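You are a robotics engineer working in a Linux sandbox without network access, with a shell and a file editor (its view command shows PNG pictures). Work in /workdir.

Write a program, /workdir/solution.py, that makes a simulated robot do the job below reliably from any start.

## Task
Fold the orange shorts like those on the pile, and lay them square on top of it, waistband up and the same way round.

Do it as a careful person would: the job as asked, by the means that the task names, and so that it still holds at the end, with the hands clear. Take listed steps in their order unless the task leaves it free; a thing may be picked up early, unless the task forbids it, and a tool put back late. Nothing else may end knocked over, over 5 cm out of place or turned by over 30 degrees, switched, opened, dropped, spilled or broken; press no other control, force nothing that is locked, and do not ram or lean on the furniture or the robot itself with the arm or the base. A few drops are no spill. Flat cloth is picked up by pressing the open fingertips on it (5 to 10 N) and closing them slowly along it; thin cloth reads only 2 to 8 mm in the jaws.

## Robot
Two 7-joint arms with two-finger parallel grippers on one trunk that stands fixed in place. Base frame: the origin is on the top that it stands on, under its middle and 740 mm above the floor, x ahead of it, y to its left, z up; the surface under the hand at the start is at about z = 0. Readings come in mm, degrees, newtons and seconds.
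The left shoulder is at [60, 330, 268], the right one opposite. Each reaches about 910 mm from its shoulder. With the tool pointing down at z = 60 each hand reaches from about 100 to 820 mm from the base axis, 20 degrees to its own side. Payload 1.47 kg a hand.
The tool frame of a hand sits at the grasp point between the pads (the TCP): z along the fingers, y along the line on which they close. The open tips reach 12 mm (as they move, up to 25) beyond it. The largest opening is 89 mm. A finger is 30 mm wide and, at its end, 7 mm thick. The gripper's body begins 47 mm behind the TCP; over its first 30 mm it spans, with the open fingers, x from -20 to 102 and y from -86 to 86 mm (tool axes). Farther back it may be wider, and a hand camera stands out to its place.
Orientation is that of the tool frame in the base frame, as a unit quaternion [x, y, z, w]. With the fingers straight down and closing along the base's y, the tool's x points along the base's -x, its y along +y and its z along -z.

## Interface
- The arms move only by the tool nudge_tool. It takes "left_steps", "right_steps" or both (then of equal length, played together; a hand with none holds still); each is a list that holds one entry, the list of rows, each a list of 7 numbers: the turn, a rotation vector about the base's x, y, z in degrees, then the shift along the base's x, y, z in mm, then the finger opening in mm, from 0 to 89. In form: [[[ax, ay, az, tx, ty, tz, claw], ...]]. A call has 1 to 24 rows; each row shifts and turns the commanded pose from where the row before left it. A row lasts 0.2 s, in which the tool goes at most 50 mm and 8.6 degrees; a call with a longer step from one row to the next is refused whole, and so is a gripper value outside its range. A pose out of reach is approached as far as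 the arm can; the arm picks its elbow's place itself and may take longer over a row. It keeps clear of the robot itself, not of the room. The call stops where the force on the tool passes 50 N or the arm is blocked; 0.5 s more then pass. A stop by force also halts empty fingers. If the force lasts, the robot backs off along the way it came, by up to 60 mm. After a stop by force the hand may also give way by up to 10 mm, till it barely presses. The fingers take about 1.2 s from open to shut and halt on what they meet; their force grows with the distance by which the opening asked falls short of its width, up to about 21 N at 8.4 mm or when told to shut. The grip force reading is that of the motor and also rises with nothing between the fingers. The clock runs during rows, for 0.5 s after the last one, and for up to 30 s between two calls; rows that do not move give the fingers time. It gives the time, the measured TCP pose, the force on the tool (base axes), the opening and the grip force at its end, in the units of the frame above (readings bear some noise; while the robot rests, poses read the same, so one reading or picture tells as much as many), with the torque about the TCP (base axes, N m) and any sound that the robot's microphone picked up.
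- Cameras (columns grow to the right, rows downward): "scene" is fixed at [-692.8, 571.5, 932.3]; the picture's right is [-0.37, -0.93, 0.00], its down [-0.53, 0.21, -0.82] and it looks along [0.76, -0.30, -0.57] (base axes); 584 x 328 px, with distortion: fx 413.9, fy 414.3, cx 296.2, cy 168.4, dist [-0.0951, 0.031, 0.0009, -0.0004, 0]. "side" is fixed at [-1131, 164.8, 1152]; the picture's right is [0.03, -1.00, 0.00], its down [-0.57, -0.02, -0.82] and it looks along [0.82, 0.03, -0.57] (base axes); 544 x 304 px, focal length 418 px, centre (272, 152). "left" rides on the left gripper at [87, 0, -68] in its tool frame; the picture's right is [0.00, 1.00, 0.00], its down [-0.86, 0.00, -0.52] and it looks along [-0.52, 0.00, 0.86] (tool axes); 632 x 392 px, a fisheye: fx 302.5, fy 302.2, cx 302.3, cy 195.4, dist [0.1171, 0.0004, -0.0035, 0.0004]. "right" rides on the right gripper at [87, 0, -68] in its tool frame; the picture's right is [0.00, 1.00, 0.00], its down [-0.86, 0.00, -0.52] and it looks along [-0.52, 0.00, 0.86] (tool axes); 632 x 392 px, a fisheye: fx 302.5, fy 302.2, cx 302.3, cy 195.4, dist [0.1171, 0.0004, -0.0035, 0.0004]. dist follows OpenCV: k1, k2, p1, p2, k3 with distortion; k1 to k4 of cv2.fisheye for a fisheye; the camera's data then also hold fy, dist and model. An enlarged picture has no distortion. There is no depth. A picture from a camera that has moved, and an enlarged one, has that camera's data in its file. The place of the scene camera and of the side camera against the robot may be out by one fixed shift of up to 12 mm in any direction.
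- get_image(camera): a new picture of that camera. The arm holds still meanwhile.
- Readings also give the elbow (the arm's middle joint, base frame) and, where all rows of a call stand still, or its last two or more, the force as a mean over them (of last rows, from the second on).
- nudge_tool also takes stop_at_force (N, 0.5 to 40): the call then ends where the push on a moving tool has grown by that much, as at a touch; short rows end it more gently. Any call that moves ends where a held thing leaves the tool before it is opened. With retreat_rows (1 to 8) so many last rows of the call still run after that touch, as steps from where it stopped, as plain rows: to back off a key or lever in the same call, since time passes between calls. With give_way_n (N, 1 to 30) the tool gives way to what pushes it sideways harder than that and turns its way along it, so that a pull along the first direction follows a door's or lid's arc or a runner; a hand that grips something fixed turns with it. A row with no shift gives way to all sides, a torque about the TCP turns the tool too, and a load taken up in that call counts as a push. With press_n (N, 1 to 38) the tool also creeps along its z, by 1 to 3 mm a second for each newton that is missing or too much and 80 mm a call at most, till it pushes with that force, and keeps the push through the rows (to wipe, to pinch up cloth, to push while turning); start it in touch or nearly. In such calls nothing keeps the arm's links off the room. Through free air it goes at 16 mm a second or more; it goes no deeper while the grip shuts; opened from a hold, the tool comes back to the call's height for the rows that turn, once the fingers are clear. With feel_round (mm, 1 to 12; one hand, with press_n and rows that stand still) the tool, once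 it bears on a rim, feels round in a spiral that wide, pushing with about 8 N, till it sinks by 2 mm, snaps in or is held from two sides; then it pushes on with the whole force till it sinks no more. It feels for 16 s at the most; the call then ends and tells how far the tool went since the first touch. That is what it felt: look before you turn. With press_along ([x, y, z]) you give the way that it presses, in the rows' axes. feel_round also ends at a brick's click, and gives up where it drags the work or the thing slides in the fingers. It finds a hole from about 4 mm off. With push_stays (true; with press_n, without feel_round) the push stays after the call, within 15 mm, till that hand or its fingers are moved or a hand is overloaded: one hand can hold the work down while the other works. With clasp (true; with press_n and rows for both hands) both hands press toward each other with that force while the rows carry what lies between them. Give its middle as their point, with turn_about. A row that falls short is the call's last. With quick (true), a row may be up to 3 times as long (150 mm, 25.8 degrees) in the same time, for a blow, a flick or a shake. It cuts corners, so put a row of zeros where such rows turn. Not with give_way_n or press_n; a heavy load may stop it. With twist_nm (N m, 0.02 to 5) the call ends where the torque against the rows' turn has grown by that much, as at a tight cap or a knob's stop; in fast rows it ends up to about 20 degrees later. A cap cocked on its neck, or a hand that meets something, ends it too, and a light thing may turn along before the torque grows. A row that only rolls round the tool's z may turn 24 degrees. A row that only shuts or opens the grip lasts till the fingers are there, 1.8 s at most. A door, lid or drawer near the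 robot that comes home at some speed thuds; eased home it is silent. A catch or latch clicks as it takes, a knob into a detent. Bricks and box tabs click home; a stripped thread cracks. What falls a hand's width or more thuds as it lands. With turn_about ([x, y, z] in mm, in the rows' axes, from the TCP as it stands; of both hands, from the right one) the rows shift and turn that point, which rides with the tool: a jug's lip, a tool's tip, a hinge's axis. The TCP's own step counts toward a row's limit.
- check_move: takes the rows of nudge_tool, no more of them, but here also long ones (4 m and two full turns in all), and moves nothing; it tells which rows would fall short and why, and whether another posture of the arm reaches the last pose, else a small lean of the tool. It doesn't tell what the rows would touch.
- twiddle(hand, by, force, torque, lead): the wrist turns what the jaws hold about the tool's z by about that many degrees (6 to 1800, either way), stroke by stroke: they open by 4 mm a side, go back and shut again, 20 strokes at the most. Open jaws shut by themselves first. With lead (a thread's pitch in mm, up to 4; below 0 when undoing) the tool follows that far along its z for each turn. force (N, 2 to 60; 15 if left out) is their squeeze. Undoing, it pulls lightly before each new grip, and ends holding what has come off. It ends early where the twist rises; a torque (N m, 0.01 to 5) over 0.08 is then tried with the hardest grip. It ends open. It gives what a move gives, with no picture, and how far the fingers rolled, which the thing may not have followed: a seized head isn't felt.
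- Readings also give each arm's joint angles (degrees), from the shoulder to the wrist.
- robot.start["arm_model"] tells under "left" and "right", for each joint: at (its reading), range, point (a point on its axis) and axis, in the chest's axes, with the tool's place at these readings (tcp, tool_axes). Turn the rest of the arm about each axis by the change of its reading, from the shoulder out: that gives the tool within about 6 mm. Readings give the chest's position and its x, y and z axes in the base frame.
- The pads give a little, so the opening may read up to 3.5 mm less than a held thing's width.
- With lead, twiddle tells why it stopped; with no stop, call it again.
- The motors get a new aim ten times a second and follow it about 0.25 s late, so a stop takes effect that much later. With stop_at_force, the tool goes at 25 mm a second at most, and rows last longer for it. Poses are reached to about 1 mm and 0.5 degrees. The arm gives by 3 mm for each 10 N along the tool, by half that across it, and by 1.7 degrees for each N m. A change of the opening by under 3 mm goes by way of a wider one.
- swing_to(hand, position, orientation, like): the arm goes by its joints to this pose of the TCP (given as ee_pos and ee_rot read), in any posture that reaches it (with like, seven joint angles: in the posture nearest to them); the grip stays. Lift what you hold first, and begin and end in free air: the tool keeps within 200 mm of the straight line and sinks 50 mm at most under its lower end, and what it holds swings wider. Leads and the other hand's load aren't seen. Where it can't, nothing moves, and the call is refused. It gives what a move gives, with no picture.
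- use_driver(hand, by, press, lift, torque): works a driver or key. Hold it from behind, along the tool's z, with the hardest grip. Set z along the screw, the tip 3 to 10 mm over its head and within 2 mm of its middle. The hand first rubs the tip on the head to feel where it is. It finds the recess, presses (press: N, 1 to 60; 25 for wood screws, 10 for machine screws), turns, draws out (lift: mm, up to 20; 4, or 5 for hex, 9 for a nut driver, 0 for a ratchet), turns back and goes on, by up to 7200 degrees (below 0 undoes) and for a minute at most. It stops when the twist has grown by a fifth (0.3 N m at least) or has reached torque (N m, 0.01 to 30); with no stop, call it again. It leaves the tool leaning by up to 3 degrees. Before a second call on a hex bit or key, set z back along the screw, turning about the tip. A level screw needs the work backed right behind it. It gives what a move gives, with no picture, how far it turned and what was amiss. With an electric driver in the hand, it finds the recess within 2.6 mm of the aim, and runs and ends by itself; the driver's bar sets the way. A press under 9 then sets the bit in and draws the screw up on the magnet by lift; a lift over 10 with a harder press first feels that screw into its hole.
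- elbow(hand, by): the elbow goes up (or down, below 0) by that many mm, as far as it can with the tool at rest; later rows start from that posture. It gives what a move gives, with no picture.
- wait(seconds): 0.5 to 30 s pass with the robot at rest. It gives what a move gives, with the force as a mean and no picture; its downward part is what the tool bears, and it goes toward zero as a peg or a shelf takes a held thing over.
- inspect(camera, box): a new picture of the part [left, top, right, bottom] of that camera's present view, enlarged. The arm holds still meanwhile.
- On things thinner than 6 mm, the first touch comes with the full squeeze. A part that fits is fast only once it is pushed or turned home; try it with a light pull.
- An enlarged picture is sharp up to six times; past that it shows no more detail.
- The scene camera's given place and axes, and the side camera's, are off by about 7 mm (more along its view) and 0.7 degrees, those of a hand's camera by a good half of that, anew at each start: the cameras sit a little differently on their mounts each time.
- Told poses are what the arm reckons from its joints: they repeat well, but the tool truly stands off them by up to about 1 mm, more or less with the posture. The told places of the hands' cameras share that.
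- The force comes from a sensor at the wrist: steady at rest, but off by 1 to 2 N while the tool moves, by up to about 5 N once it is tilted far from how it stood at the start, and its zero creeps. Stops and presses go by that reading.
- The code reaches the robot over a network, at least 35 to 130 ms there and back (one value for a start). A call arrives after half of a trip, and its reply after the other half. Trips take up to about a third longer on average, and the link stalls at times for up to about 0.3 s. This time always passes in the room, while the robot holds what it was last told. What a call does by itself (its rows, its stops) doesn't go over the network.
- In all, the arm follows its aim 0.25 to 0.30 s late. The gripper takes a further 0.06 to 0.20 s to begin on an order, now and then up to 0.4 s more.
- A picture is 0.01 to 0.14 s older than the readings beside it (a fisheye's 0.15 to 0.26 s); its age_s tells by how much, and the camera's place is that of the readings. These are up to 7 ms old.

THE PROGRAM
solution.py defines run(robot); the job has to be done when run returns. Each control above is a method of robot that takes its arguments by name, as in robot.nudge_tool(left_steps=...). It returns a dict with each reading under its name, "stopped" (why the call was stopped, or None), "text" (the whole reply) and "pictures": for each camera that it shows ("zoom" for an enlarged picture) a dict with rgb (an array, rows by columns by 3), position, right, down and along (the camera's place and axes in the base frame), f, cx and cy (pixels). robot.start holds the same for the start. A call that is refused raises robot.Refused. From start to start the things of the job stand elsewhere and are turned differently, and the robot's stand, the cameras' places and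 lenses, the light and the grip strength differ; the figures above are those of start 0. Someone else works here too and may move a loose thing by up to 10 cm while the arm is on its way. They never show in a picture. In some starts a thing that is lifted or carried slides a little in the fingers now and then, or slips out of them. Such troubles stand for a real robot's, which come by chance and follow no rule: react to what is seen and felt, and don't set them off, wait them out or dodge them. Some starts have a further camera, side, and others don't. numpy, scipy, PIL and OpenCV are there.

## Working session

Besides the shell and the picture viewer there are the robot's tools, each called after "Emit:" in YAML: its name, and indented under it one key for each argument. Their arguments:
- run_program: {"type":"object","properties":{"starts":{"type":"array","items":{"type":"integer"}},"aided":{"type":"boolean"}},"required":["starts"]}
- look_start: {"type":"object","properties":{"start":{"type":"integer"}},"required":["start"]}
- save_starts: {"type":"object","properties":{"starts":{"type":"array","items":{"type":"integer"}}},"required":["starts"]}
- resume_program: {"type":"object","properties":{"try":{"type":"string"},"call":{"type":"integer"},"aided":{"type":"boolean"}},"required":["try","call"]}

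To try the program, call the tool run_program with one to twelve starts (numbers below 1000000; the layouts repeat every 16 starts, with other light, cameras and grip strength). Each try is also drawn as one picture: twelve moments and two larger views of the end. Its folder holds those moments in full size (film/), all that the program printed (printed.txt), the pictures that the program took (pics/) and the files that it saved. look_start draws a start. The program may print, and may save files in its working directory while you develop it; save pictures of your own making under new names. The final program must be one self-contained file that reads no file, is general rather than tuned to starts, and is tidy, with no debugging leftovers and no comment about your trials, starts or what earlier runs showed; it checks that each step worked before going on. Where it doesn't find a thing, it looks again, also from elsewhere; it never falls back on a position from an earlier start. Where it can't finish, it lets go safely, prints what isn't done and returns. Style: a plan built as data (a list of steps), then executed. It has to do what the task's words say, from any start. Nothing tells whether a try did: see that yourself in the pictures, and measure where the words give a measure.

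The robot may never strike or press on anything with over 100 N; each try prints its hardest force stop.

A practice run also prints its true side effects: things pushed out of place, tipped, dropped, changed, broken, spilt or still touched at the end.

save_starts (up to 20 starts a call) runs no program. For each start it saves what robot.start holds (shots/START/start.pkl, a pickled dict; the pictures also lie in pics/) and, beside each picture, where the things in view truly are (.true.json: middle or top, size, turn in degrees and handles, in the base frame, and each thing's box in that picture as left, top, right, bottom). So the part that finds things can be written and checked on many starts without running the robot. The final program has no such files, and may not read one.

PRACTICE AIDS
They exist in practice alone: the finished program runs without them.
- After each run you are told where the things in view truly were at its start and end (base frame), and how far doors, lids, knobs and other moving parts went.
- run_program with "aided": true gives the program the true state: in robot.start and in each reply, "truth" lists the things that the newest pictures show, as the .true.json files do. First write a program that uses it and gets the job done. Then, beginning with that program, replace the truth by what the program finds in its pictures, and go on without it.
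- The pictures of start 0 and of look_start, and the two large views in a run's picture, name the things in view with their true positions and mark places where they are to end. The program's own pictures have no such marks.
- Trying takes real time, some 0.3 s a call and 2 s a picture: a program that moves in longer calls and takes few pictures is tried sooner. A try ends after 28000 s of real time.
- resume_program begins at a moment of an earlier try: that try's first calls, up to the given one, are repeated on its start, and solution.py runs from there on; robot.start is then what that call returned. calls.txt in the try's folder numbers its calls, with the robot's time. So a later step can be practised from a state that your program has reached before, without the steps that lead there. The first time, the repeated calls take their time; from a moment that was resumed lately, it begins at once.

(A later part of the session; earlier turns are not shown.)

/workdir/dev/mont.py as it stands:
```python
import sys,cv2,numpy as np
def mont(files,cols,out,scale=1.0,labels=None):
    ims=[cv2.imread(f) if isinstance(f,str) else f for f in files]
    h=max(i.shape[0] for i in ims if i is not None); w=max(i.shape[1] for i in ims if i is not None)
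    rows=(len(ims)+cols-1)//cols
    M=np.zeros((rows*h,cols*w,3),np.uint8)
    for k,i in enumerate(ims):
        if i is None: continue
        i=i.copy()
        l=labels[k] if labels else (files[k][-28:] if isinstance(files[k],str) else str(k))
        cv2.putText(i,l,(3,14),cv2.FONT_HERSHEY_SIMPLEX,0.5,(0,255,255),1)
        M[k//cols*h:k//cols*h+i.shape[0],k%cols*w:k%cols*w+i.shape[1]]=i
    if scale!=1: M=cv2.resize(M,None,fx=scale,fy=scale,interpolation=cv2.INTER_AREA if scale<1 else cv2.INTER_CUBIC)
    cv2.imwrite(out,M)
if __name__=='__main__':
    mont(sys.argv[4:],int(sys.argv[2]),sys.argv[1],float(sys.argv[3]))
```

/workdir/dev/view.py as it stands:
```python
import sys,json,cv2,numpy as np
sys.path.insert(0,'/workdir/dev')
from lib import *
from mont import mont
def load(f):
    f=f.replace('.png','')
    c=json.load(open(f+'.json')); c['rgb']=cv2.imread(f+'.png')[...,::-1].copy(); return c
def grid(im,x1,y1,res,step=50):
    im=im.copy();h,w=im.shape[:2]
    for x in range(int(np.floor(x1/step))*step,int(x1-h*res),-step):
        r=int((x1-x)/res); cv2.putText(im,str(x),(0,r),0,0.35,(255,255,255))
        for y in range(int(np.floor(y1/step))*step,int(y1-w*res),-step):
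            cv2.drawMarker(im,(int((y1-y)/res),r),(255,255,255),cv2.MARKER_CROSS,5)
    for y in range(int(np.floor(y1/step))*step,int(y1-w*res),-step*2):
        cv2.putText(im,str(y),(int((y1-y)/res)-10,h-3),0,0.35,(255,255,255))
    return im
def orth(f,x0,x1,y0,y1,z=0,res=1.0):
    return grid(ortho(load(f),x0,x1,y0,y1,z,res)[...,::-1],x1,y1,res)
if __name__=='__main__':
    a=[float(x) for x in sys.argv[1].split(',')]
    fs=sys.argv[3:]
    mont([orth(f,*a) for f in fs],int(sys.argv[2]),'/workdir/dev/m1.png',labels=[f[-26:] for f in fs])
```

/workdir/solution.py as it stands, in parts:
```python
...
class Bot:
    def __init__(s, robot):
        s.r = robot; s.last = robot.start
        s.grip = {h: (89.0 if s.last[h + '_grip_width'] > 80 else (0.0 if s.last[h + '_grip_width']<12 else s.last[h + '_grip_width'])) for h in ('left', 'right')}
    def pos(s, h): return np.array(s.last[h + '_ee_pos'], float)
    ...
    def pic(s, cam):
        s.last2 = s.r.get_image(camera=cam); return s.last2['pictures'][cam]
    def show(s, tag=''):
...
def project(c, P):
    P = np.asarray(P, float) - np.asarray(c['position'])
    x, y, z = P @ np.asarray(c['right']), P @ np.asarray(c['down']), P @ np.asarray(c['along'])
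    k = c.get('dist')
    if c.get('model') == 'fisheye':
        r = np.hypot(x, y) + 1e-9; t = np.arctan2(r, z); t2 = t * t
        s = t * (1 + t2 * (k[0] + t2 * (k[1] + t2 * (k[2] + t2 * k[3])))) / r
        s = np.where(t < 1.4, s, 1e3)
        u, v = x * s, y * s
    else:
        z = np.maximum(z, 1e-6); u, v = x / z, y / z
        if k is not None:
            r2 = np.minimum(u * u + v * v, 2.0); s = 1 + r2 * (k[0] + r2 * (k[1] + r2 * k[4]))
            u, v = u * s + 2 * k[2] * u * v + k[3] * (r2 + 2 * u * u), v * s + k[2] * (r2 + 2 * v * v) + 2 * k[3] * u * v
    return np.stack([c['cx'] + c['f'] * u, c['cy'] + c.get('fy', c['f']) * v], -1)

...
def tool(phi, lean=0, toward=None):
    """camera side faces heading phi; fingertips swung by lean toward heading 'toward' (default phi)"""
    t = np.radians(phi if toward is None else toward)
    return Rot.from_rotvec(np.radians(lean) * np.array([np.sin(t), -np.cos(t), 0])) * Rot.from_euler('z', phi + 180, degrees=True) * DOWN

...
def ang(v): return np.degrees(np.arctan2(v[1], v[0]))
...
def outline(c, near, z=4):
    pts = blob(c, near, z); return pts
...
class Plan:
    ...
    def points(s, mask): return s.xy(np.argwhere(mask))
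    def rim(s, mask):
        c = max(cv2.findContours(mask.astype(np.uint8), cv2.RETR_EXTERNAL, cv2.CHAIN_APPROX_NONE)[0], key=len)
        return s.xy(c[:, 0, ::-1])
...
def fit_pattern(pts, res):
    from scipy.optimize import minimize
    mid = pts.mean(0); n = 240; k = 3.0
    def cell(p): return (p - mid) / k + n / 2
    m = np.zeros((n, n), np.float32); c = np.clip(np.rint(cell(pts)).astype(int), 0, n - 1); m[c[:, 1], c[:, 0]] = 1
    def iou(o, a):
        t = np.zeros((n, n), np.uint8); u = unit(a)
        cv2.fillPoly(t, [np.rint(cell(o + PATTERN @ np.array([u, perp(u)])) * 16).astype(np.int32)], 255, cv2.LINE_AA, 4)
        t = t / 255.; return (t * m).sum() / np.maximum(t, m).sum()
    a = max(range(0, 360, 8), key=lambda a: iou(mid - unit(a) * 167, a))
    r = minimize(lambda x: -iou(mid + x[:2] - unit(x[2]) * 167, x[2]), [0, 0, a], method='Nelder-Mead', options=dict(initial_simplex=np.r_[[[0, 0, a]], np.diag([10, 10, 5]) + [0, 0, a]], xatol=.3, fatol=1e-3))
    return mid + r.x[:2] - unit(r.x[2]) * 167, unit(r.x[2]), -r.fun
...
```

View /workdir/dev/m1.png

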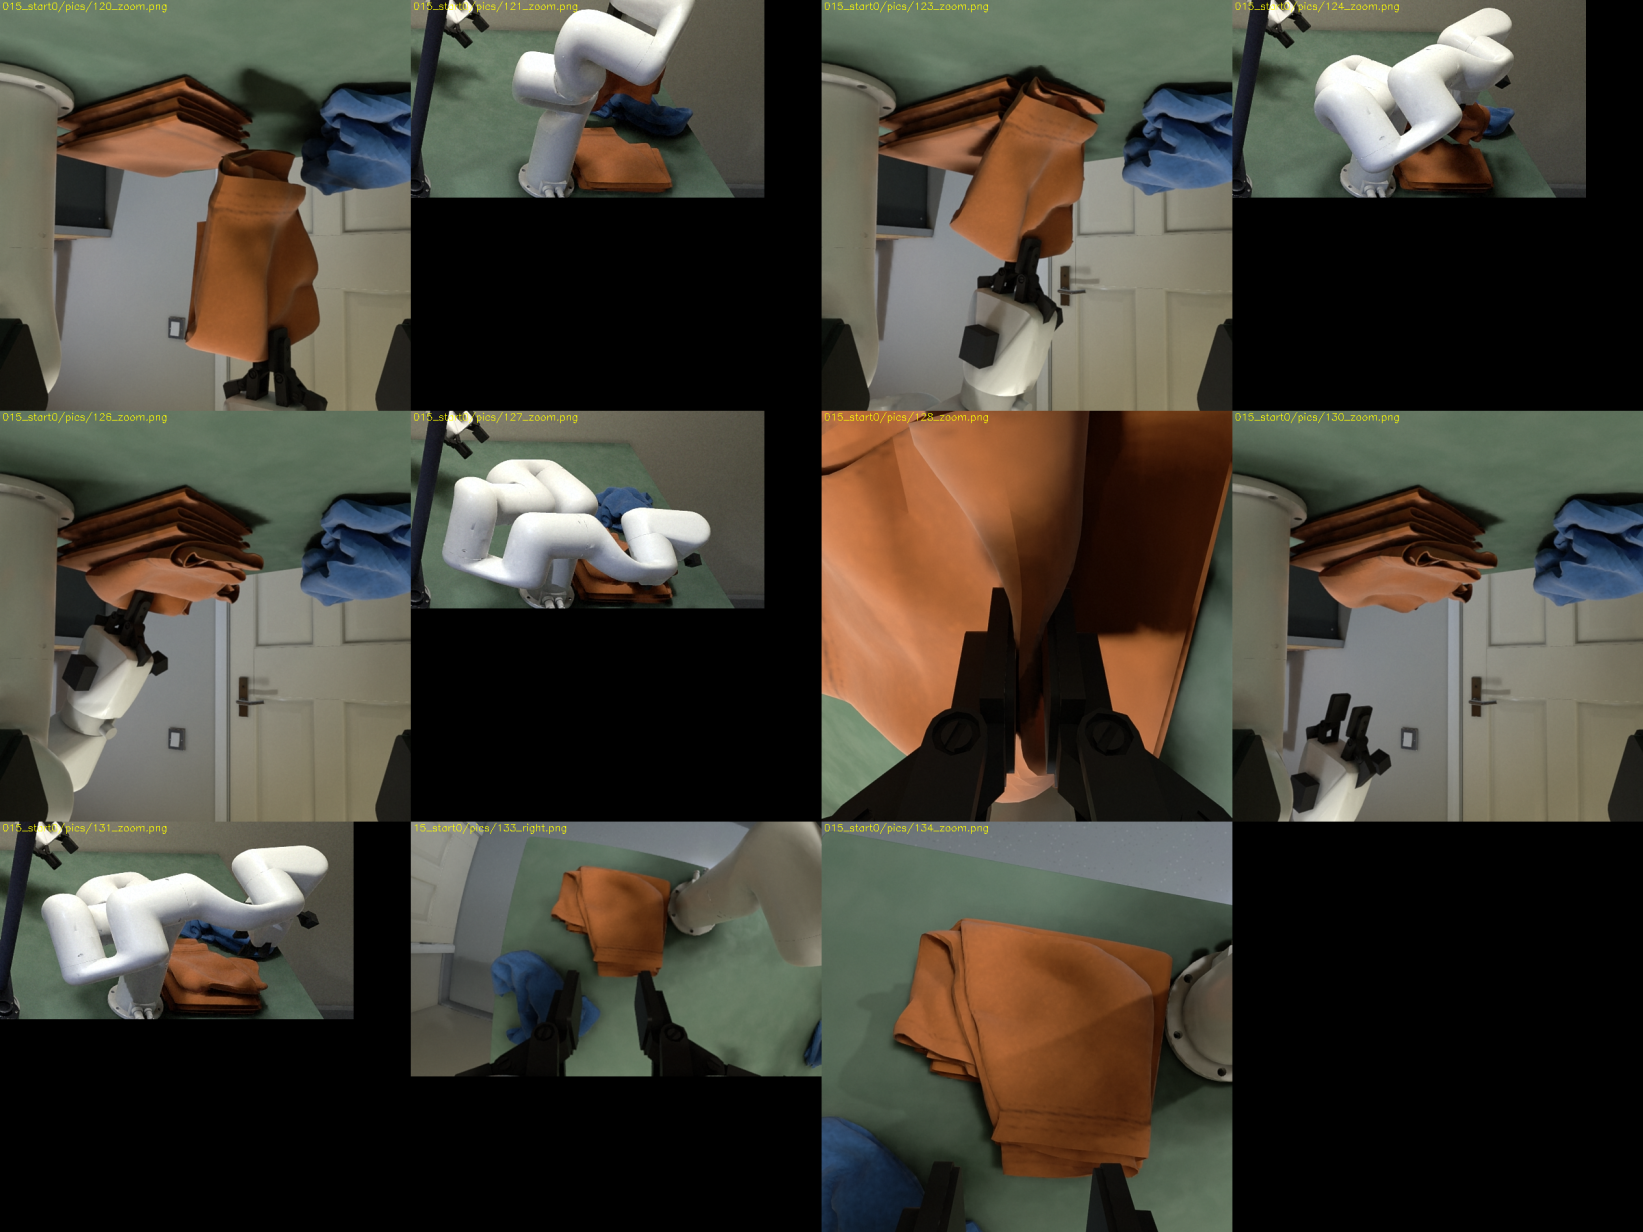

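```bash
cd /workdir; cat > dev/core.py <<'E'
"""Fold the orange shorts like those on the pile and lay them square on top of it.

Lengths are in mm and angles in degrees, in the robot's base frame.
"""
from dataclasses import dataclass, replace
from itertools import product

import cv2
import numpy as np
from scipy import ndimage
from scipy.optimize import minimize
from scipy.spatial.transform import Rotation

HANDS = ('left', 'right')
SIDE = {'left': 1, 'right': -1}
OTHER = {'left': 'right', 'right': 'left'}
SHOULDER = {'left': np.array([60., 330.]), 'right': np.array([60., -330.])}
POSTS = [*SHOULDER.values(), np.zeros(2)]   # the arms' columns and the mast between them
REACH = (215, 690)                          # of a hand that points down, from its shoulder
FAR = 680                                   # no part of a hand goes farther ahead
TIP = np.array([0, 0, 25.])                 # the closed fingertips in the tool frame
EMPTY = 1.4                                 # jaws that read less hold nothing

# The shorts lie flat with the middle of the waist here and the legs ahead: both hands reach all of them.
WAIST = np.array([235., -65.])
MIDDLE = WAIST + [165, 0]

# Outlines as (distance from the waist edge, distance from the centre seam).
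HALF = np.array([(0, 0), (0, 130), (30, 130), (60, 146), (100, 165), (140, 178), (190, 188),
                 (250, 200), (315, 205), (322, 42), (230, 24), (200, 8), (196, 0)], float)
FLAT = np.r_[HALF, HALF[-2:0:-1] * [1, -1]]
LEG_ON_LEG = np.r_[HALF[:10], [(196, 0)]]
FOLDED = np.array([(0, 0), (0, 130), (30, 130), (62, 147), (62, 200), (74, 212), (190, 192), (190, 0)], float)


class Trouble(Exception):
    """A step did not work out."""


# ---------------------------------------------------------------- plane geometry

def unit(angle):
    return np.array([np.cos(np.radians(angle)), np.sin(np.radians(angle))])


def angle_of(v):
    return np.degrees(np.arctan2(v[1], v[0]))


def wrap(angle, period=360):
    return (angle + period / 2) % period - period / 2


def length(v):
    return np.linalg.norm(v, axis=-1)


def direction(v):
    return v / length(v)


def left_of(v):
    return np.array([-v[1], v[0]])


def bearing(hand, xy):
    return angle_of(xy - SHOULDER[hand])


def reaches(hand, xy):
    return REACH[0] <= length(xy - SHOULDER[hand]) <= REACH[1] and xy[0] < FAR - 45


def fit_line(points):
    """A point on, and the direction of, the line that most of the points lie on."""
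    if len(points) < 10:
        raise Trouble('an edge of the cloth is not where it should be')
    keep = np.ones(len(points), bool)
    for _ in range(4):
        centre = points[keep].mean(0)
        along = np.linalg.svd(points[keep] - centre, full_matrices=False)[2][0]
        off = np.abs((points - centre) @ left_of(along))
        keep = off < max(1.0, 2 * np.median(off))
    return centre, along


@dataclass
class Frame:
    """Garment axes: origin at the waist end of the centre seam, u down the seam, v across it."""
    origin: np.ndarray
    u: np.ndarray
    side: int = 1

    @property
    def v(self):
        return self.side * left_of(self.u)

    def place(self, uv):
        return self.origin + np.asarray(uv, float) @ np.array([self.u, self.v])

    def local(self, xy):
        return (xy - self.origin) @ np.array([self.u, self.v]).T


# ---------------------------------------------------------------- seeing

def project(picture, points):
    """Pixels at which a picture shows these points."""
    p = points - np.asarray(picture['position'])
    x, y, z = (p @ np.asarray(picture[axis]) for axis in ('right', 'down', 'along'))
    if picture.get('model') == 'fisheye':
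        r = np.hypot(x, y) + 1e-9
        t = np.arctan2(r, z)
        scale = np.where(t < 1.4, t * np.polyval([*picture['dist'][3::-1], 1], t * t) / r, 1e3)
    else:
        scale = 1 / np.maximum(z, 1e-3)
    return np.stack([picture['cx'] + picture['f'] * x * scale,
                     picture['cy'] + picture.get('fy', picture['f']) * y * scale], -1)


def is_orange(rgb):
    r, g, b = np.moveaxis(cv2.GaussianBlur(rgb.astype(np.float32), (0, 0), 1.0), -1, 0)
    return (r - g > 0.16 * (r + g) + 3) & (r - b > 0.3 * (r + b))


class Map:
    """A picture redrawn as a square map of the level plane at height z."""

    def __init__(self, picture, centre, half, z, cell):
        self.corner, self.cell = np.asarray(centre) + half, cell
        n = int(2 * half / cell)
        xy = self.xy(np.stack(np.mgrid[:n, :n], -1))
        uv = project(picture, np.dstack([xy, np.full((n, n), z)])).astype(np.float32)
        self.rgb = cv2.remap(np.ascontiguousarray(picture['rgb']), uv[..., 0], uv[..., 1], cv2.INTER_CUBIC)
        self.seen = np.all((uv > 1) & (uv < np.array(picture['rgb'].shape[1::-1]) - 2), -1)

    def xy(self, cells):
        return self.corner - cells * self.cell

    def fill(self, polygon):
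        mask = np.zeros(self.seen.shape, np.uint8)
        cells = ((self.corner - polygon) / self.cell)[:, ::-1]
        return cv2.fillPoly(mask, [np.rint(cells * 8).astype(np.int32)], 1, shift=3) > 0

    def cloths(self, without=None):
        """The orange patches big enough to be a garment, the largest first."""
        mask = ndimage.binary_opening(is_orange(self.rgb), np.ones((3, 3)))
        if without is not None:
            mask &= ~self.fill(without)
        labels, _ = ndimage.label(mask)
        areas = np.bincount(labels.ravel()) * self.cell ** 2
        return [Cloth(self, ndimage.binary_fill_holes(labels == k))
                for k in np.argsort(-areas) if k and areas[k] > 9000]


class Cloth:
    """An orange patch on a map."""

    def __init__(self, chart, mask):
        self.map, self.mask = chart, mask
        self.points = chart.xy(np.argwhere(mask))
        self.centre = self.points.mean(0)
        contour = max(cv2.findContours(mask.astype(np.uint8), cv2.RETR_EXTERNAL, cv2.CHAIN_APPROX_NONE)[0], key=len)
        self.rim = chart.xy(contour[:, 0, ::-1])
        self.whole = not (ndimage.binary_dilation(mask, iterations=3) & ~chart.seen).any()

    def inward(self, point):
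        """The way from a point of the rim into the cloth."""
        return direction(self.points[length(self.points - point) < 55].mean(0) - point)

    def extreme(self, frame, way, at=None):
        """The point that lies farthest along a way (frame axes), within a strip beside it if given."""
        way, uv = np.asarray(way, float), frame.local(self.rim)
        if at is not None:
            uv = uv[np.abs(uv @ np.abs(way[::-1]) - at) < 10]
            if not len(uv):
                raise Trouble('an edge of the cloth is not where it should be')
            return np.abs(way[::-1]) * at + way * np.percentile(uv @ way, 85)
        return uv[np.argmax(uv @ way)]

    def fit(self, outline, sides=(1,)):
        """The frame in which an outline covers the patch best, and their overlap (0 to 1)."""
        n, cell = 240, 3.0
        patch = np.zeros((n, n), np.float32)
        cells = np.clip(np.rint((self.points - self.centre) / cell + n / 2).astype(int), 0, n - 1)
        np.add.at(patch, (cells[:, 1], cells[:, 0]), (self.map.cell / cell) ** 2)
        patch = np.minimum(cv2.blur(patch, (2, 2), anchor=(0, 0)) + cv2.blur(patch, (2, 2)), 2) / 2
        moments = cv2.moments(outline.astype(np.float32))
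        centroid = np.array([moments['m10'], moments['m01']]) / moments['m00']

        def frame(x, side):
            f = Frame(self.centre + x[:2], unit(x[2]), side)
            return replace(f, origin=f.place(-centroid))

        def misfit(x, side):
            corners = ((frame(x, side).place(outline) - self.centre) / cell + n / 2) * 16
            drawn = cv2.fillPoly(np.zeros((n, n), np.uint8), [np.rint(corners).astype(np.int32)], 255, cv2.LINE_AA, 4) / 255
            return -np.minimum(drawn, patch).sum() / np.maximum(drawn, patch).sum()

        guesses = sorted(((np.array([0., 0., a]), s) for a in range(0, 360, 10) for s in sides), key=lambda g: misfit(*g))
        fits = [(minimize(misfit, x, (s,), 'Nelder-Mead', options=dict(
            initial_simplex=x + np.r_[np.zeros((1, 3)), np.diag([12, 12, 6])], xatol=0.3, fatol=1e-3)), s)
            for x, s in guesses[:4]]
        best, side = min(fits, key=lambda f: f[0].fun)
        return frame(best.x, side), -best.fun

    def gap(self, outline):
        """How far the patch and an outline (base frame) differ: the width of the widest part that only one covers."""
        differ = self.mask ^ self.map.fill(outline)
        return 2 * ndimage.distance_transform_edt(differ).max() * self.map.cell


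# ---------------------------------------------------------------- moving

@dataclass(frozen=True)
class Pose:
    """Where the fingertips are, the heading of the hand's camera side, the fingers' lean and opening."""
    xy: np.ndarray
    z: float
    yaw: float
    lean: np.ndarray = (0., 0.)
    grip: float = 0.

    def but(self, **changes):
        return replace(self, **changes)

    @property
    def rotation(self):
        return (Rotation.from_rotvec([self.lean[1], -self.lean[0], 0], degrees=True)
                * Rotation.from_euler('yz', [180, self.yaw + 180], degrees=True))

    @property
    def tcp(self):
        return np.r_[self.xy, self.z] - self.rotation.apply(TIP)


def rows_between(hand, a, b, count):
    """Rows from pose a to pose b; the wrist turns the way that stays within its range."""
    ends = [np.r_[p.xy, p.z, bearing(hand, p.xy) + wrap(p.yaw - bearing(hand, p.xy)), p.lean] for p in (a, b)]
    poses = [Pose(x[:2], x[2], x[3], x[4:]) for x in np.linspace(*ends, count + 1)]
    return [[*(q.rotation * p.rotation.inv()).as_rotvec(degrees=True), *(q.tcp - p.tcp), b.grip]
            for p, q in zip(poses, poses[1:])]


def choose_yaws(grips):
    """For each hand, the better of the two ways round that close along its grip's direction.

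    grips: hand -> list of (place, direction as an angle) that the hand goes through.
    """
    def cost(turns):
        total = 0
        for stage in zip(*grips.values()):
            cameras = [xy + 100 * unit(way + turn) for (xy, way), turn in zip(stage, turns)]
            for hand, (xy, way), turn, camera in zip(grips, stage, turns, cameras):
                total += (wrap(way + turn - bearing(hand, xy)) / 130) ** 6
                total += 50 * (camera[0] > FAR - 25) + sum(20 * (length(camera - post) < 115) for post in POSTS)
            if len(stage) == 2:
                parts = [(cameras[0], cameras[1]), (cameras[0], stage[1][0]), (cameras[1], stage[0][0])]
                total += sum(50 * (length(p - q) < 95) for p, q in parts)
        return total
    return dict(zip(grips, min(product((90, -90), repeat=len(grips)), key=cost)))


class Arms:
    """Both arms: moves that are checked, and the pinch."""

    def __init__(self, robot):
        self.robot, self.reading = robot, robot.start
        self.grip = {h: float(np.clip(self.width(h), 0, 89)) for h in HANDS}
        self.holding = set()

    def width(self, hand):
        return self.reading[hand + '_grip_width']

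    def now(self, hand):
        rotation = Rotation.from_quat(self.reading[hand + '_ee_rot'])
        tip = self.reading[hand + '_ee_pos'] + rotation.apply(TIP)
        fingers = rotation.apply([0, 0, 1])
        lean = unit(angle_of(fingers)) * np.degrees(np.arccos(np.clip(-fingers[2], -1, 1)))
        upright = Rotation.from_rotvec([-lean[1], lean[0], 0], degrees=True) * rotation
        return Pose(tip[:2], tip[2], angle_of(upright.apply([1, 0, 0])), lean, self.grip[hand])

    def play(self, rows, **options):
        """Play rows (hand -> list); tells why they stopped, if they did."""
        count = len(next(iter(rows.values())))
        for first in range(0, count, 24):
            part = {h: np.array(r[first:first + 24], float).tolist() for h, r in rows.items()}
            self.reading = self.robot.nudge_tool(**{h + '_steps': [r] for h, r in part.items()}, **options)
            for hand, r in part.items():
                self.grip[hand] = r[-1][6]
                if self.grip[hand] > 0:
                    self.holding.discard(hand)
            lost = {h for h in self.holding if self.width(h) < EMPTY}
            if lost:
                self.holding -= lost
                raise Trouble('the cloth slipped out of the fingers')
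            if self.reading['stopped']:
                return self.reading['stopped']

    def rows(self, path, step):
        poses = {h: self.now(h) for h in path[0]}
        rows = {h: [] for h in poses}
        for goal in path:
            count = 1
            while True:
                part = {h: rows_between(h, poses[h], goal[h], count) for h in poses}
                every = np.concatenate(list(part.values()))
                excess = max(length(every[:, :3]).max() / 8, length(every[:, 3:6]).max() / step)
                if excess <= 1:
                    break
                count = int(np.ceil(count * excess))
            for hand in poses:
                rows[hand] += part[hand]
            poses = goal
        return rows

    def follow(self, path, step=40):
        """Go through a list of goals (hand -> Pose) and make sure of arriving."""
        for goals in (path, path[-1:]):
            stopped = self.play(self.rows(goals, step))
            if stopped:
                raise Trouble(f'a move was stopped: {stopped}')
            if all(length(self.now(h).tcp - p.tcp) < 10 for h, p in path[-1].items()):
                return
        raise Trouble('a hand did not get to its place')

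    def feel(self, goal, force):
        """Go slowly to a goal (hand -> Pose); tells whether a touch ended the move before it."""
        return bool(self.play(self.rows([goal], 10), stop_at_force=force))

    def swing(self, hand, pose):
        """Take an empty hand through free air to a pose, in the arm's plain elbow-up posture."""
        ahead = bearing(hand, pose.xy)
        like = [-SIDE[hand] * ahead, -20, 0, 120, 0, 80, SIDE[hand] * wrap(pose.yaw - ahead)]
        try:
            self.reading = self.robot.swing_to(hand=hand, position=pose.tcp.tolist(), like=[float(q) for q in like],
                                               orientation=pose.rotation.as_quat().tolist())
        except self.robot.Refused:
            self.follow([{hand: pose}])
        if length(self.now(hand).tcp - pose.tcp) > 10:
            raise Trouble('a hand did not get to its place')

    def shake(self, way):
        beats = [(50, 30), (-100, -60), (100, 60), (-100, -60), (100, 60), (-100, -60), (50, 30), (0, 0), (0, 0)]
        rows = [[0, 0, 0, *(way * along), up, 0] for along, up in beats]
        if self.play({h: rows for h in self.holding}, quick=True):
            raise Trouble('the shake was stopped')

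    def pinch(self, grips, depth, floor=0, spare=14):
        """Take hold of edges. grips: hand -> (point of the edge, way into the cloth, yaw, lean).

        One fingertip pins the cloth while the other sweeps the edge up to it, so that all layers come along.
        """
        opening = depth + spare

        def over(hand, z):
            edge, inward, yaw, lean = grips[hand]
            pose = Pose(edge + inward * (depth - opening / 2), z, yaw, lean, opening)
            dip = np.abs(pose.rotation.as_matrix()[2, :2]) @ [12, opening / 2]
            return pose.but(z=z + dip)

        for hand in grips:
            pose = over(hand, 200)
            self.swing(hand, pose.but(xy=np.array([min(pose.xy[0], FAR - 170), pose.xy[1]])))
        self.follow([{h: over(h, floor + 110) for h in grips}, {h: over(h, floor + 5) for h in grips}], step=35)
        count = int(np.ceil(opening / 8))
        travel = (opening - 4) / count
        rows = {h: [[0] * 6 + [opening]] * 2
                + [[0, 0, 0, *(grips[h][1] * travel / 2), 0, opening - travel * (i + 1)] for i in range(count)]
                + [[0] * 7] for h in grips}
        self.play(rows, press_n=7, press_along=[0, 0, -1])
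        if any(self.width(h) < EMPTY for h in grips):
            raise Trouble('the pinch caught no cloth')
        self.holding = set(grips)

    def let_go(self, away, stroke=15):
        """Open, and draw the fingers off the flaps that they held. away: hand -> way out of the cloth."""
        poses = {h: self.now(h).but(grip=32) for h in away}
        self.follow([{h: p.but(z=p.z + 4) for h, p in poses.items()},
                     {h: p.but(xy=p.xy + away[h] * stroke, z=p.z + 28) for h, p in poses.items()},
                     {h: p.but(xy=p.xy + away[h] * stroke / 2, z=p.z + 150, lean=p.lean / 3) for h, p in poses.items()}])

    def park(self, hand):
        rest = Pose(SHOULDER[hand] + [280, 0], 320, 0, grip=45)
        if length(self.now(hand).tcp - rest.tcp) > 15:
            self.swing(hand, rest)


# ---------------------------------------------------------------- the job

class Job:
    def __init__(self, robot):
        self.robot, self.arms = robot, Arms(robot)
        self.mount = {}                             # the cameras' places in their tool frames
        for hand in HANDS:
            pose = self.arms.now(hand)
            self.mount[hand] = pose.rotation.inv().apply(robot.start['pictures'][hand]['position'] - pose.tcp)
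        self.squint = {h: np.zeros(2) for h in HANDS}    # how far each camera's aim is off, in radians
        self.pile = self.pile_size = self.pile_top = None
        self.shorts = None                          # as last seen
        self.held = []                              # where they were held last

    # ---- looking

    def look(self, hand, at, height, yaw):
        """Put a hand's camera above a place and take a picture."""
        pose = Pose(np.zeros(2), 0, yaw, 20 * unit(yaw), 45)
        offset = pose.tcp + pose.rotation.apply(self.mount[hand])
        self.arms.swing(hand, pose.but(xy=at - offset[:2], z=height - offset[2]))
        return self.straighten(hand, self.robot.get_image(camera=hand)['pictures'][hand])

    def straighten(self, hand, picture):
        yaw = self.arms.now(hand).yaw
        shift = self.squint[hand] @ np.array([unit(yaw), unit(yaw + 90)])
        turn = Rotation.from_rotvec([-shift[1], shift[0], 0])
        return {**picture, **{axis: turn.apply(picture[axis]) for axis in ('right', 'down', 'along')}}

    def close_up(self, hand, picture, cloth, z, without=None):
        """The same patch from an enlarged picture."""
        pixels = project(picture, np.c_[cloth.rim, np.full(len(cloth.rim), z)])
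        size = np.array(picture['rgb'].shape[1::-1])
        box = np.r_[np.maximum(pixels.min(0) - 12, 0), np.minimum(pixels.max(0) + 12, size)]
        zoom = self.robot.inspect(camera=hand, box=[int(b) for b in box])['pictures']['zoom']
        low, high = cloth.rim.min(0), cloth.rim.max(0)
        found = Map(self.straighten(hand, zoom), (low + high) / 2, (high - low).max() / 2 + 30, z, 1.0).cloths(without)
        return found[0] if found else cloth

    def lookouts(self):
        yield 'right', MIDDLE - [15, 0], 620, 0
        yield 'right', np.array([230., 40.]), 520, 65
        yield 'right', np.array([330., -480.]), 560, -60
        yield 'left', np.array([380., 250.]), 560, 0
        yield 'left', np.array([230., -40.]), 520, -65

    def see_shorts(self, near=None, height=620, z=6):
        """Look for the shorts, first where they should be, then all over the table."""
        without = self.pile.place(FOLDED * 1.15 - [14, 16]) if self.pile else None
        views = list(self.lookouts())
        if near is not None:
            views.insert(0, self.view_of(near, height))
        for view in views:
            for _ in range(3):
                hand, at = view[:2]
                self.arms.park(OTHER[hand])
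                picture = self.look(*view)
                found = Map(picture, at, 480, z, 2.5).cloths(without)
                if not found:
                    break
                cloth = min(found, key=lambda c: length(c.centre - at))
                better = self.view_of(cloth.centre, min(view[2] + 60 * (not cloth.whole), 640))
                if cloth.whole and length(better[1] - at) < 110:
                    self.shorts = self.close_up(hand, picture, cloth, z, without)
                    return self.shorts
                view = better
        raise Trouble('the shorts are nowhere to be seen')

    @staticmethod
    def view_of(xy, height):
        """Hand, place, height and yaw for a look at a place from above."""
        hand = 'right' if length(xy - SHOULDER['right']) < 600 else 'left'
        out = np.clip(length(xy - SHOULDER[hand]), 300, 520)
        at = SHOULDER[hand] + out * direction(xy - SHOULDER[hand])
        return hand, at - [15, 0], height, (0 if xy[0] > 300 else bearing(hand, xy))

    def see_pile(self, near, z):
        """The pile from straight above, with the wrist on the side away from the robot."""
        hand = 'right' if near[1] < 0 else 'left'
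        picture = self.look(hand, near + [25, 0], z + 370, SIDE[hand] * 165)
        found = Map(picture, near, 260, z, 2.0).cloths()
        if not found:
            raise Trouble('the pile is not where it was')
        return self.close_up(hand, picture, min(found, key=lambda c: length(c.centre - near)), z)

    # ---- steps

    def find_things(self):
        """Tell the pile from the loose shorts by its outline."""
        for hand in HANDS:
            self.arms.park(hand)
        self.arms.follow([{h: self.arms.now(h).but(grip=45) for h in HANDS}])
        patches = []
        for view in self.lookouts():
            self.arms.park(OTHER[view[0]])
            for cloth in Map(self.look(*view), view[1], 480, 30, 2.5).cloths():
                if all(length(cloth.centre - c.centre) > 150 for c in patches):
                    patches.append(cloth)
            if len(patches) >= 2:
                break
        else:
            raise Trouble('the pile and the shorts are not both to be seen')
        for cloth in sorted(patches, key=lambda c: -c.fit(FOLDED, (1, -1))[1]):
            frame, overlap = self.see_pile(cloth.centre, 40).fit(FOLDED, (1, -1))
            if overlap > 0.87:
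                self.pile = frame
                self.shorts = max((c for c in patches if c is not cloth), key=lambda c: len(c.points))
                return
        raise Trouble('no pile of folded shorts is to be seen')

    def open_out(self):
        """Hang the shorts by their far ends, again and again, till the waist lies open."""
        cornered = False
        for _ in range(9):
            cloth = self.see_shorts(self.shorts.centre if not self.held else MIDDLE, 620 if self.held else 520)
            if self.waist_corners(cloth):
                return
            if len(self.held) == 2:
                across = left_of(direction(self.held[0] - self.held[1]))
                far = self.farthest(cloth, np.abs((cloth.rim - self.held[0]) @ across))
                kept = max(self.held, key=lambda p: length(p - far))
            elif self.held:
                kept = self.held[0]
                far = self.farthest(cloth, length(cloth.rim - kept))
            else:
                kept, far = None, self.farthest(cloth, cloth.rim @ direction(MIDDLE + [40, 0] - cloth.centre))
            ends = None
            if cornered:
                beside = np.where(length(cloth.rim - kept) < 60, length(cloth.rim - far), -length(cloth.rim - kept))
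                ends = self.share([far, self.farthest(cloth, beside)])
            if ends:
                self.spread(cloth, ends)
            else:
                cornered = bool(self.held)
                self.draw_out(cloth, far)
        raise Trouble('the shorts would not open out')

    @staticmethod
    def farthest(cloth, score):
        """The point of the rim with the best score that a hand can reach."""
        for point in cloth.rim[np.argsort(-score)]:
            inside = point + 15 * direction(cloth.centre - point)
            if any(reaches(h, inside) for h in HANDS) and all(length(point - post) > 125 for post in POSTS):
                return point
        raise Trouble('the shorts are out of reach')

    @staticmethod
    def share(points):
        """Deal two points out to the hands so that the arms do not cross; None if they can't be reached."""
        for left, right in sorted((points, points[::-1]), key=lambda p: p[1][1] - p[0][1]):
            crossed = bearing('right', right) > bearing('right', left) - 8 and bearing('left', left) < bearing('left', right) + 8
            if reaches('left', left) and reaches('right', right) and not crossed and length(left - right) > 150:
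                return {'left': left, 'right': right}

    def draw_out(self, cloth, edge):
        """Lift the shorts by one point and trail them out on the table: their far end is then a corner."""
        inward = cloth.inward(edge)
        hand = 'right' if reaches('right', edge + 15 * inward) else 'left'
        self.arms.park(OTHER[hand])
        yaw = angle_of(inward) + choose_yaws({hand: [(edge, angle_of(inward))]})[hand]
        self.arms.pinch({hand: (edge, inward, yaw, 5 * inward)}, 32)
        self.trail(hand)

    def trail(self, hand):
        start, end = MIDDLE + [-70, 125], MIDDLE + ([80, -295] if hand == 'right' else [60, -130])
        way, pose = direction(end - start), self.arms.now(hand)
        yaw = min((angle_of(way) + turn for turn in (90, -90)), key=lambda a: abs(wrap(a - bearing(hand, end))))
        hung = Pose(start, 470, yaw, 25 * unit(bearing(hand, start)))
        lifted = pose.but(xy=pose.xy + 0.25 * (start - pose.xy), z=max(pose.z, 330), lean=hung.lean / 2)
        self.arms.follow([{hand: lifted}, {hand: hung}], step=45)
        self.arms.shake(way)
        self.arms.follow([{hand: hung.but(z=430)}, {hand: Pose(end, 12, yaw)}])
        self.arms.let_go({hand: way})
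        self.held = [end + 30 * way]

    def take_up(self, edges, inwards, depth, span, closing, place):
        """Pinch two points, and hang the shorts across in front of the robot and shake them.

        closing: hand -> the direction in which its jaws are to close then. Gives the hands' poses.
        """
        line = wrap(90 - angle_of(edges['left'] - edges['right']))
        goals = {h: place + [0, SIDE[h] * span / 2] for h in HANDS}
        ways = {h: angle_of(inwards[h]) for h in HANDS}
        ends = {h: ways[h] + line + wrap(closing[h] - ways[h] - line, 180) for h in HANDS}
        turns = choose_yaws({h: [(edges[h], ways[h]), (goals[h], ends[h]), (goals[h] - [90, 0], ends[h])] for h in HANDS})
        self.arms.pinch({h: (edges[h], inwards[h], ways[h] + turns[h], 5 * inwards[h]) for h in HANDS}, depth)
        poses = {h: self.arms.now(h) for h in HANDS}
        apart = min(length(poses['left'].xy - poses['right'].xy), span)
        middle = (poses['left'].xy + poses['right'].xy) / 2
        path = [{h: Pose(middle + (place - middle) * part + SIDE[h] * apart / 2 * unit(90 - line * (1 - part)), z,
                         ways[h] + turns[h] + (ends[h] - ways[h]) * part) for h in HANDS}
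                for part, z in ((0.1, 130), (0.4, 280), (0.7, 360), (1, 390))]
        self.arms.follow(path, step=45)
        if apart < span - 15:
            self.arms.follow([path[-1]])
            if self.arms.feel({h: p.but(xy=goals[h]) for h, p in path[-1].items()}, 5):
                self.arms.follow([{h: self.arms.now(h).but(xy=self.arms.now(h).xy - [0, SIDE[h] * 15]) for h in HANDS}])
        self.arms.shake(unit(0))
        return {h: self.arms.now(h) for h in HANDS}

    def spread(self, cloth, ends):
        """Hang the shorts between two corners and trail them out away from the robot."""
        poses = self.take_up(ends, {h: cloth.inward(p) for h, p in ends.items()}, 30, 360,
                             {h: -135 * SIDE[h] for h in HANDS}, WAIST + [95, 0])
        self.arms.follow([{h: p.but(xy=np.array([WAIST[0] + ahead, p.xy[1]]), z=z) for h, p in poses.items()}
                          for ahead, z in ((-20, 380), (-10, 320), (230, 65), (310, 10))])
        away = {h: unit(45 * SIDE[h]) for h in HANDS}
        self.held = [self.arms.now(h).xy + 28 * away[h] for h in HANDS]
        self.arms.let_go(away)

    def waist_corners(self, cloth):
        """The waist's corners (hand -> point) and the way down the legs, if the waist lies open."""
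        frame, overlap = cloth.fit(FLAT)
        corners = np.array([cloth.extreme(frame, (-1.6, side)) for side in (1, -1)])
        if overlap < 0.76 or length(corners - FLAT[[1, -1]]).max() > 45 or not 205 < length(corners[0] - corners[1]) < 290:
            return None
        corners = frame.place(corners)
        across = direction(corners[0] - corners[1])
        edges = self.share([corners[0] - 18 * across, corners[1] + 18 * across])
        return edges and (edges, -left_of(across))

    def lay_flat(self):
        """Shake the shorts out by the waist and trail them down flat, the legs ahead."""
        for _ in range(3):
            found = self.waist_corners(self.shorts)
            if not found:
                raise Trouble('the waist does not lie open')
            edges, down = found
            self.held = []
            poses = self.take_up(edges, dict.fromkeys(HANDS, down), 22, length(edges['left'] - edges['right']),
                                 dict.fromkeys(HANDS, 0), WAIST + [150, 0])
            self.arms.follow([{h: p.but(xy=np.array([WAIST[0] + ahead, p.xy[1]]), z=z, lean=np.array([lean, 0]))
                               for h, p in poses.items()}
                              for ahead, z, lean in ((330, 350, 25), (345, 290, 25), (185, 125, 15), (70, 25, 8), (22, 8, 5))], step=35)
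            self.arms.let_go(dict.fromkeys(HANDS, unit(180)))
            cloth = self.see_shorts(MIDDLE)
            frame, overlap = cloth.fit(FLAT)
            if overlap > 0.92 and cloth.gap(frame.place(FLAT)) < 26:
                return
        raise Trouble('the shorts would not lie flat')

    def aim_camera(self):
        """Two looks from one place with the hand turned round show how far the camera's aim is off."""
        views = [('right', MIDDLE - [15, 0], 620, 0), ('right', MIDDLE - [15, 0], 620, -120)]
        self.squint['right'] = np.zeros(2)
        centres = []
        for view in views[::-1]:
            picture = self.look(*view)
            found = Map(picture, view[1], 400, 6, 2.5).cloths()
            if not found:
                raise Trouble('the shorts are not where they were')
            cloth = self.close_up('right', picture, min(found, key=lambda c: length(c.centre - view[1])), 6)
            centres.insert(0, cloth.fit(FLAT)[0].place((165, 0)))
        axes = [np.array([unit(view[3]), unit(view[3] + 90)]).T for view in views]
        error = np.linalg.solve(axes[0] - axes[1], centres[0] - centres[1])
        if length(error) < 16:
            self.squint['right'] = error / views[0][2]

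    def turn_over(self, edges, inward, depth, travel, rise, land, lean_back):
        """Pinch an edge with both hands and carry it over in an arc. travel: hand -> how far the edge goes."""
        ways = {h: angle_of(inward) for h in HANDS}
        starts = {h: edges[h] + inward * depth for h in HANDS}
        shifts = {h: inward * (travel[h] - 2 * depth) for h in HANDS}
        turns = choose_yaws({h: [(starts[h], ways[h]), (starts[h] + shifts[h], ways[h])] for h in HANDS})
        close = length(edges['left'] - edges['right']) < 170
        apart = {h: 10 * close * direction(edges[OTHER[h]] - edges[h]) for h in HANDS}
        self.arms.pinch({h: (edges[h], inward, ways[h] + turns[h], 5 * inward + apart[h]) for h in HANDS}, depth)
        path = []
        for angle in np.radians(np.arange(30, 181, 30)):
            part = (1 - np.cos(angle)) / 2
            path.append({h: Pose(starts[h] + shifts[h] * part, land + rise * np.sin(angle), ways[h] + turns[h],
                                 (5 - (5 + lean_back) * part) * inward + apart[h]) for h in HANDS})
        self.arms.follow(path, step=30)
        self.arms.let_go(dict.fromkeys(HANDS, inward), stroke=30)

    def fold_leg_on_leg(self):
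        """Lay one half on the other, so that the packet is as the pile's once it is turned over."""
        cloth = self.see_shorts(MIDDLE)
        frame, overlap = cloth.fit(FLAT)
        frame = replace(frame, side=-self.pile.side)
        lifted = {at: cloth.extreme(frame, (0, -1), at) for at in (65, 280)}
        widths = {at: cloth.extreme(frame, (0, 1), at)[1] - uv[1] for at, uv in lifted.items()}
        edges = {h: frame.place(lifted[at]) for h, at in zip(HANDS, lifted)}
        if overlap < 0.91 or not all(reaches(h, edges[h]) and reaches(h, edges[h] + frame.v * widths[at]) for h, at in zip(HANDS, lifted)):
            raise Trouble('the shorts do not lie flat in front of the robot')
        self.turn_over(edges, frame.v, 26, dict(zip(HANDS, widths.values())), 0.42 * (widths[65] - 52), 12, 20)
        self.seam = frame

    def see_half(self):
        """The shorts lying leg on leg, and their frame."""
        cloth = self.see_shorts(self.seam.place((165, 95)), 500, 10)
        frame, overlap = cloth.fit(LEG_ON_LEG, (self.seam.side,))
        if overlap < 0.88 or cloth.gap(frame.place(LEG_ON_LEG)) > 28:
            raise Trouble('the halves do not lie on each other')
        uv = frame.local(cloth.rim)
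        point, along = fit_line(cloth.rim[(uv[:, 0] > 15) & (uv[:, 0] < 170) & (uv[:, 1] < 40)])
        frame = Frame(point, along * np.sign(along @ frame.u), frame.side)
        return cloth, replace(frame, origin=frame.place((cloth.extreme(frame, (-1, 0), 65)[0], 0)))

    def fold_legs_up(self):
        """Fold the legs up over the seat, to the depth of the pile."""
        cloth, frame = self.see_half()
        hems = [cloth.extreme(frame, (1, 0), at) for at in (72, 180)]
        hems.sort(key=lambda uv: -frame.place(uv)[1])
        travel = {h: 2 * (uv[0] - self.pile_size[0]) - 5 for h, uv in zip(HANDS, hems)}
        self.turn_over({h: frame.place(uv) for h, uv in zip(HANDS, hems)}, -frame.u, 30, travel, 70, 20, 10)
        self.seam = frame

    def measure_pile(self):
        """Feel the pile's height, then see its place and size."""
        near = self.pile.place((100, 90))
        hand = 'right' if near[1] < 0 else 'left'
        if self.pile_top is None:
            spot = self.see_pile(near, 40).fit(FOLDED, (self.pile.side,))[0].place((70, 110))
            pose = Pose(spot, 200, bearing(hand, spot), -15 * unit(bearing(hand, spot)))
            self.arms.swing(hand, pose)
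            self.arms.follow([{hand: pose.but(z=130)}])
            touched = self.arms.feel({hand: pose.but(z=10)}, 3)
            top = self.arms.now(hand).z - 2
            self.arms.follow([{hand: pose.but(grip=45)}])
            if not touched:
                raise Trouble('the pile is not where it was')
            self.pile_top = top
        cloth = self.see_pile(near, self.pile_top)
        frame, overlap = cloth.fit(FOLDED, (self.pile.side,))
        if overlap < 0.88:
            raise Trouble('the pile is not clear to see')
        uv = frame.local(cloth.rim)
        lines = [fit_line(cloth.rim[(uv[:, 0] > 15) & (uv[:, 0] < 170) & (uv[:, 1] < 30)]),
                 fit_line(cloth.rim[(uv[:, 0] < 25) & (uv[:, 1] > 15) & (uv[:, 1] < 115)]),
                 fit_line(cloth.rim[(uv[:, 0] > 165) & (uv[:, 1] > 15) & (uv[:, 1] < 170)])]
        turn = np.mean([wrap(angle_of(along) - angle_of(frame.u), 90) for _, along in lines])
        frame = replace(frame, u=unit(angle_of(frame.u) + turn))
        seam, waist, fold = (frame.local(point) for point, _ in lines)
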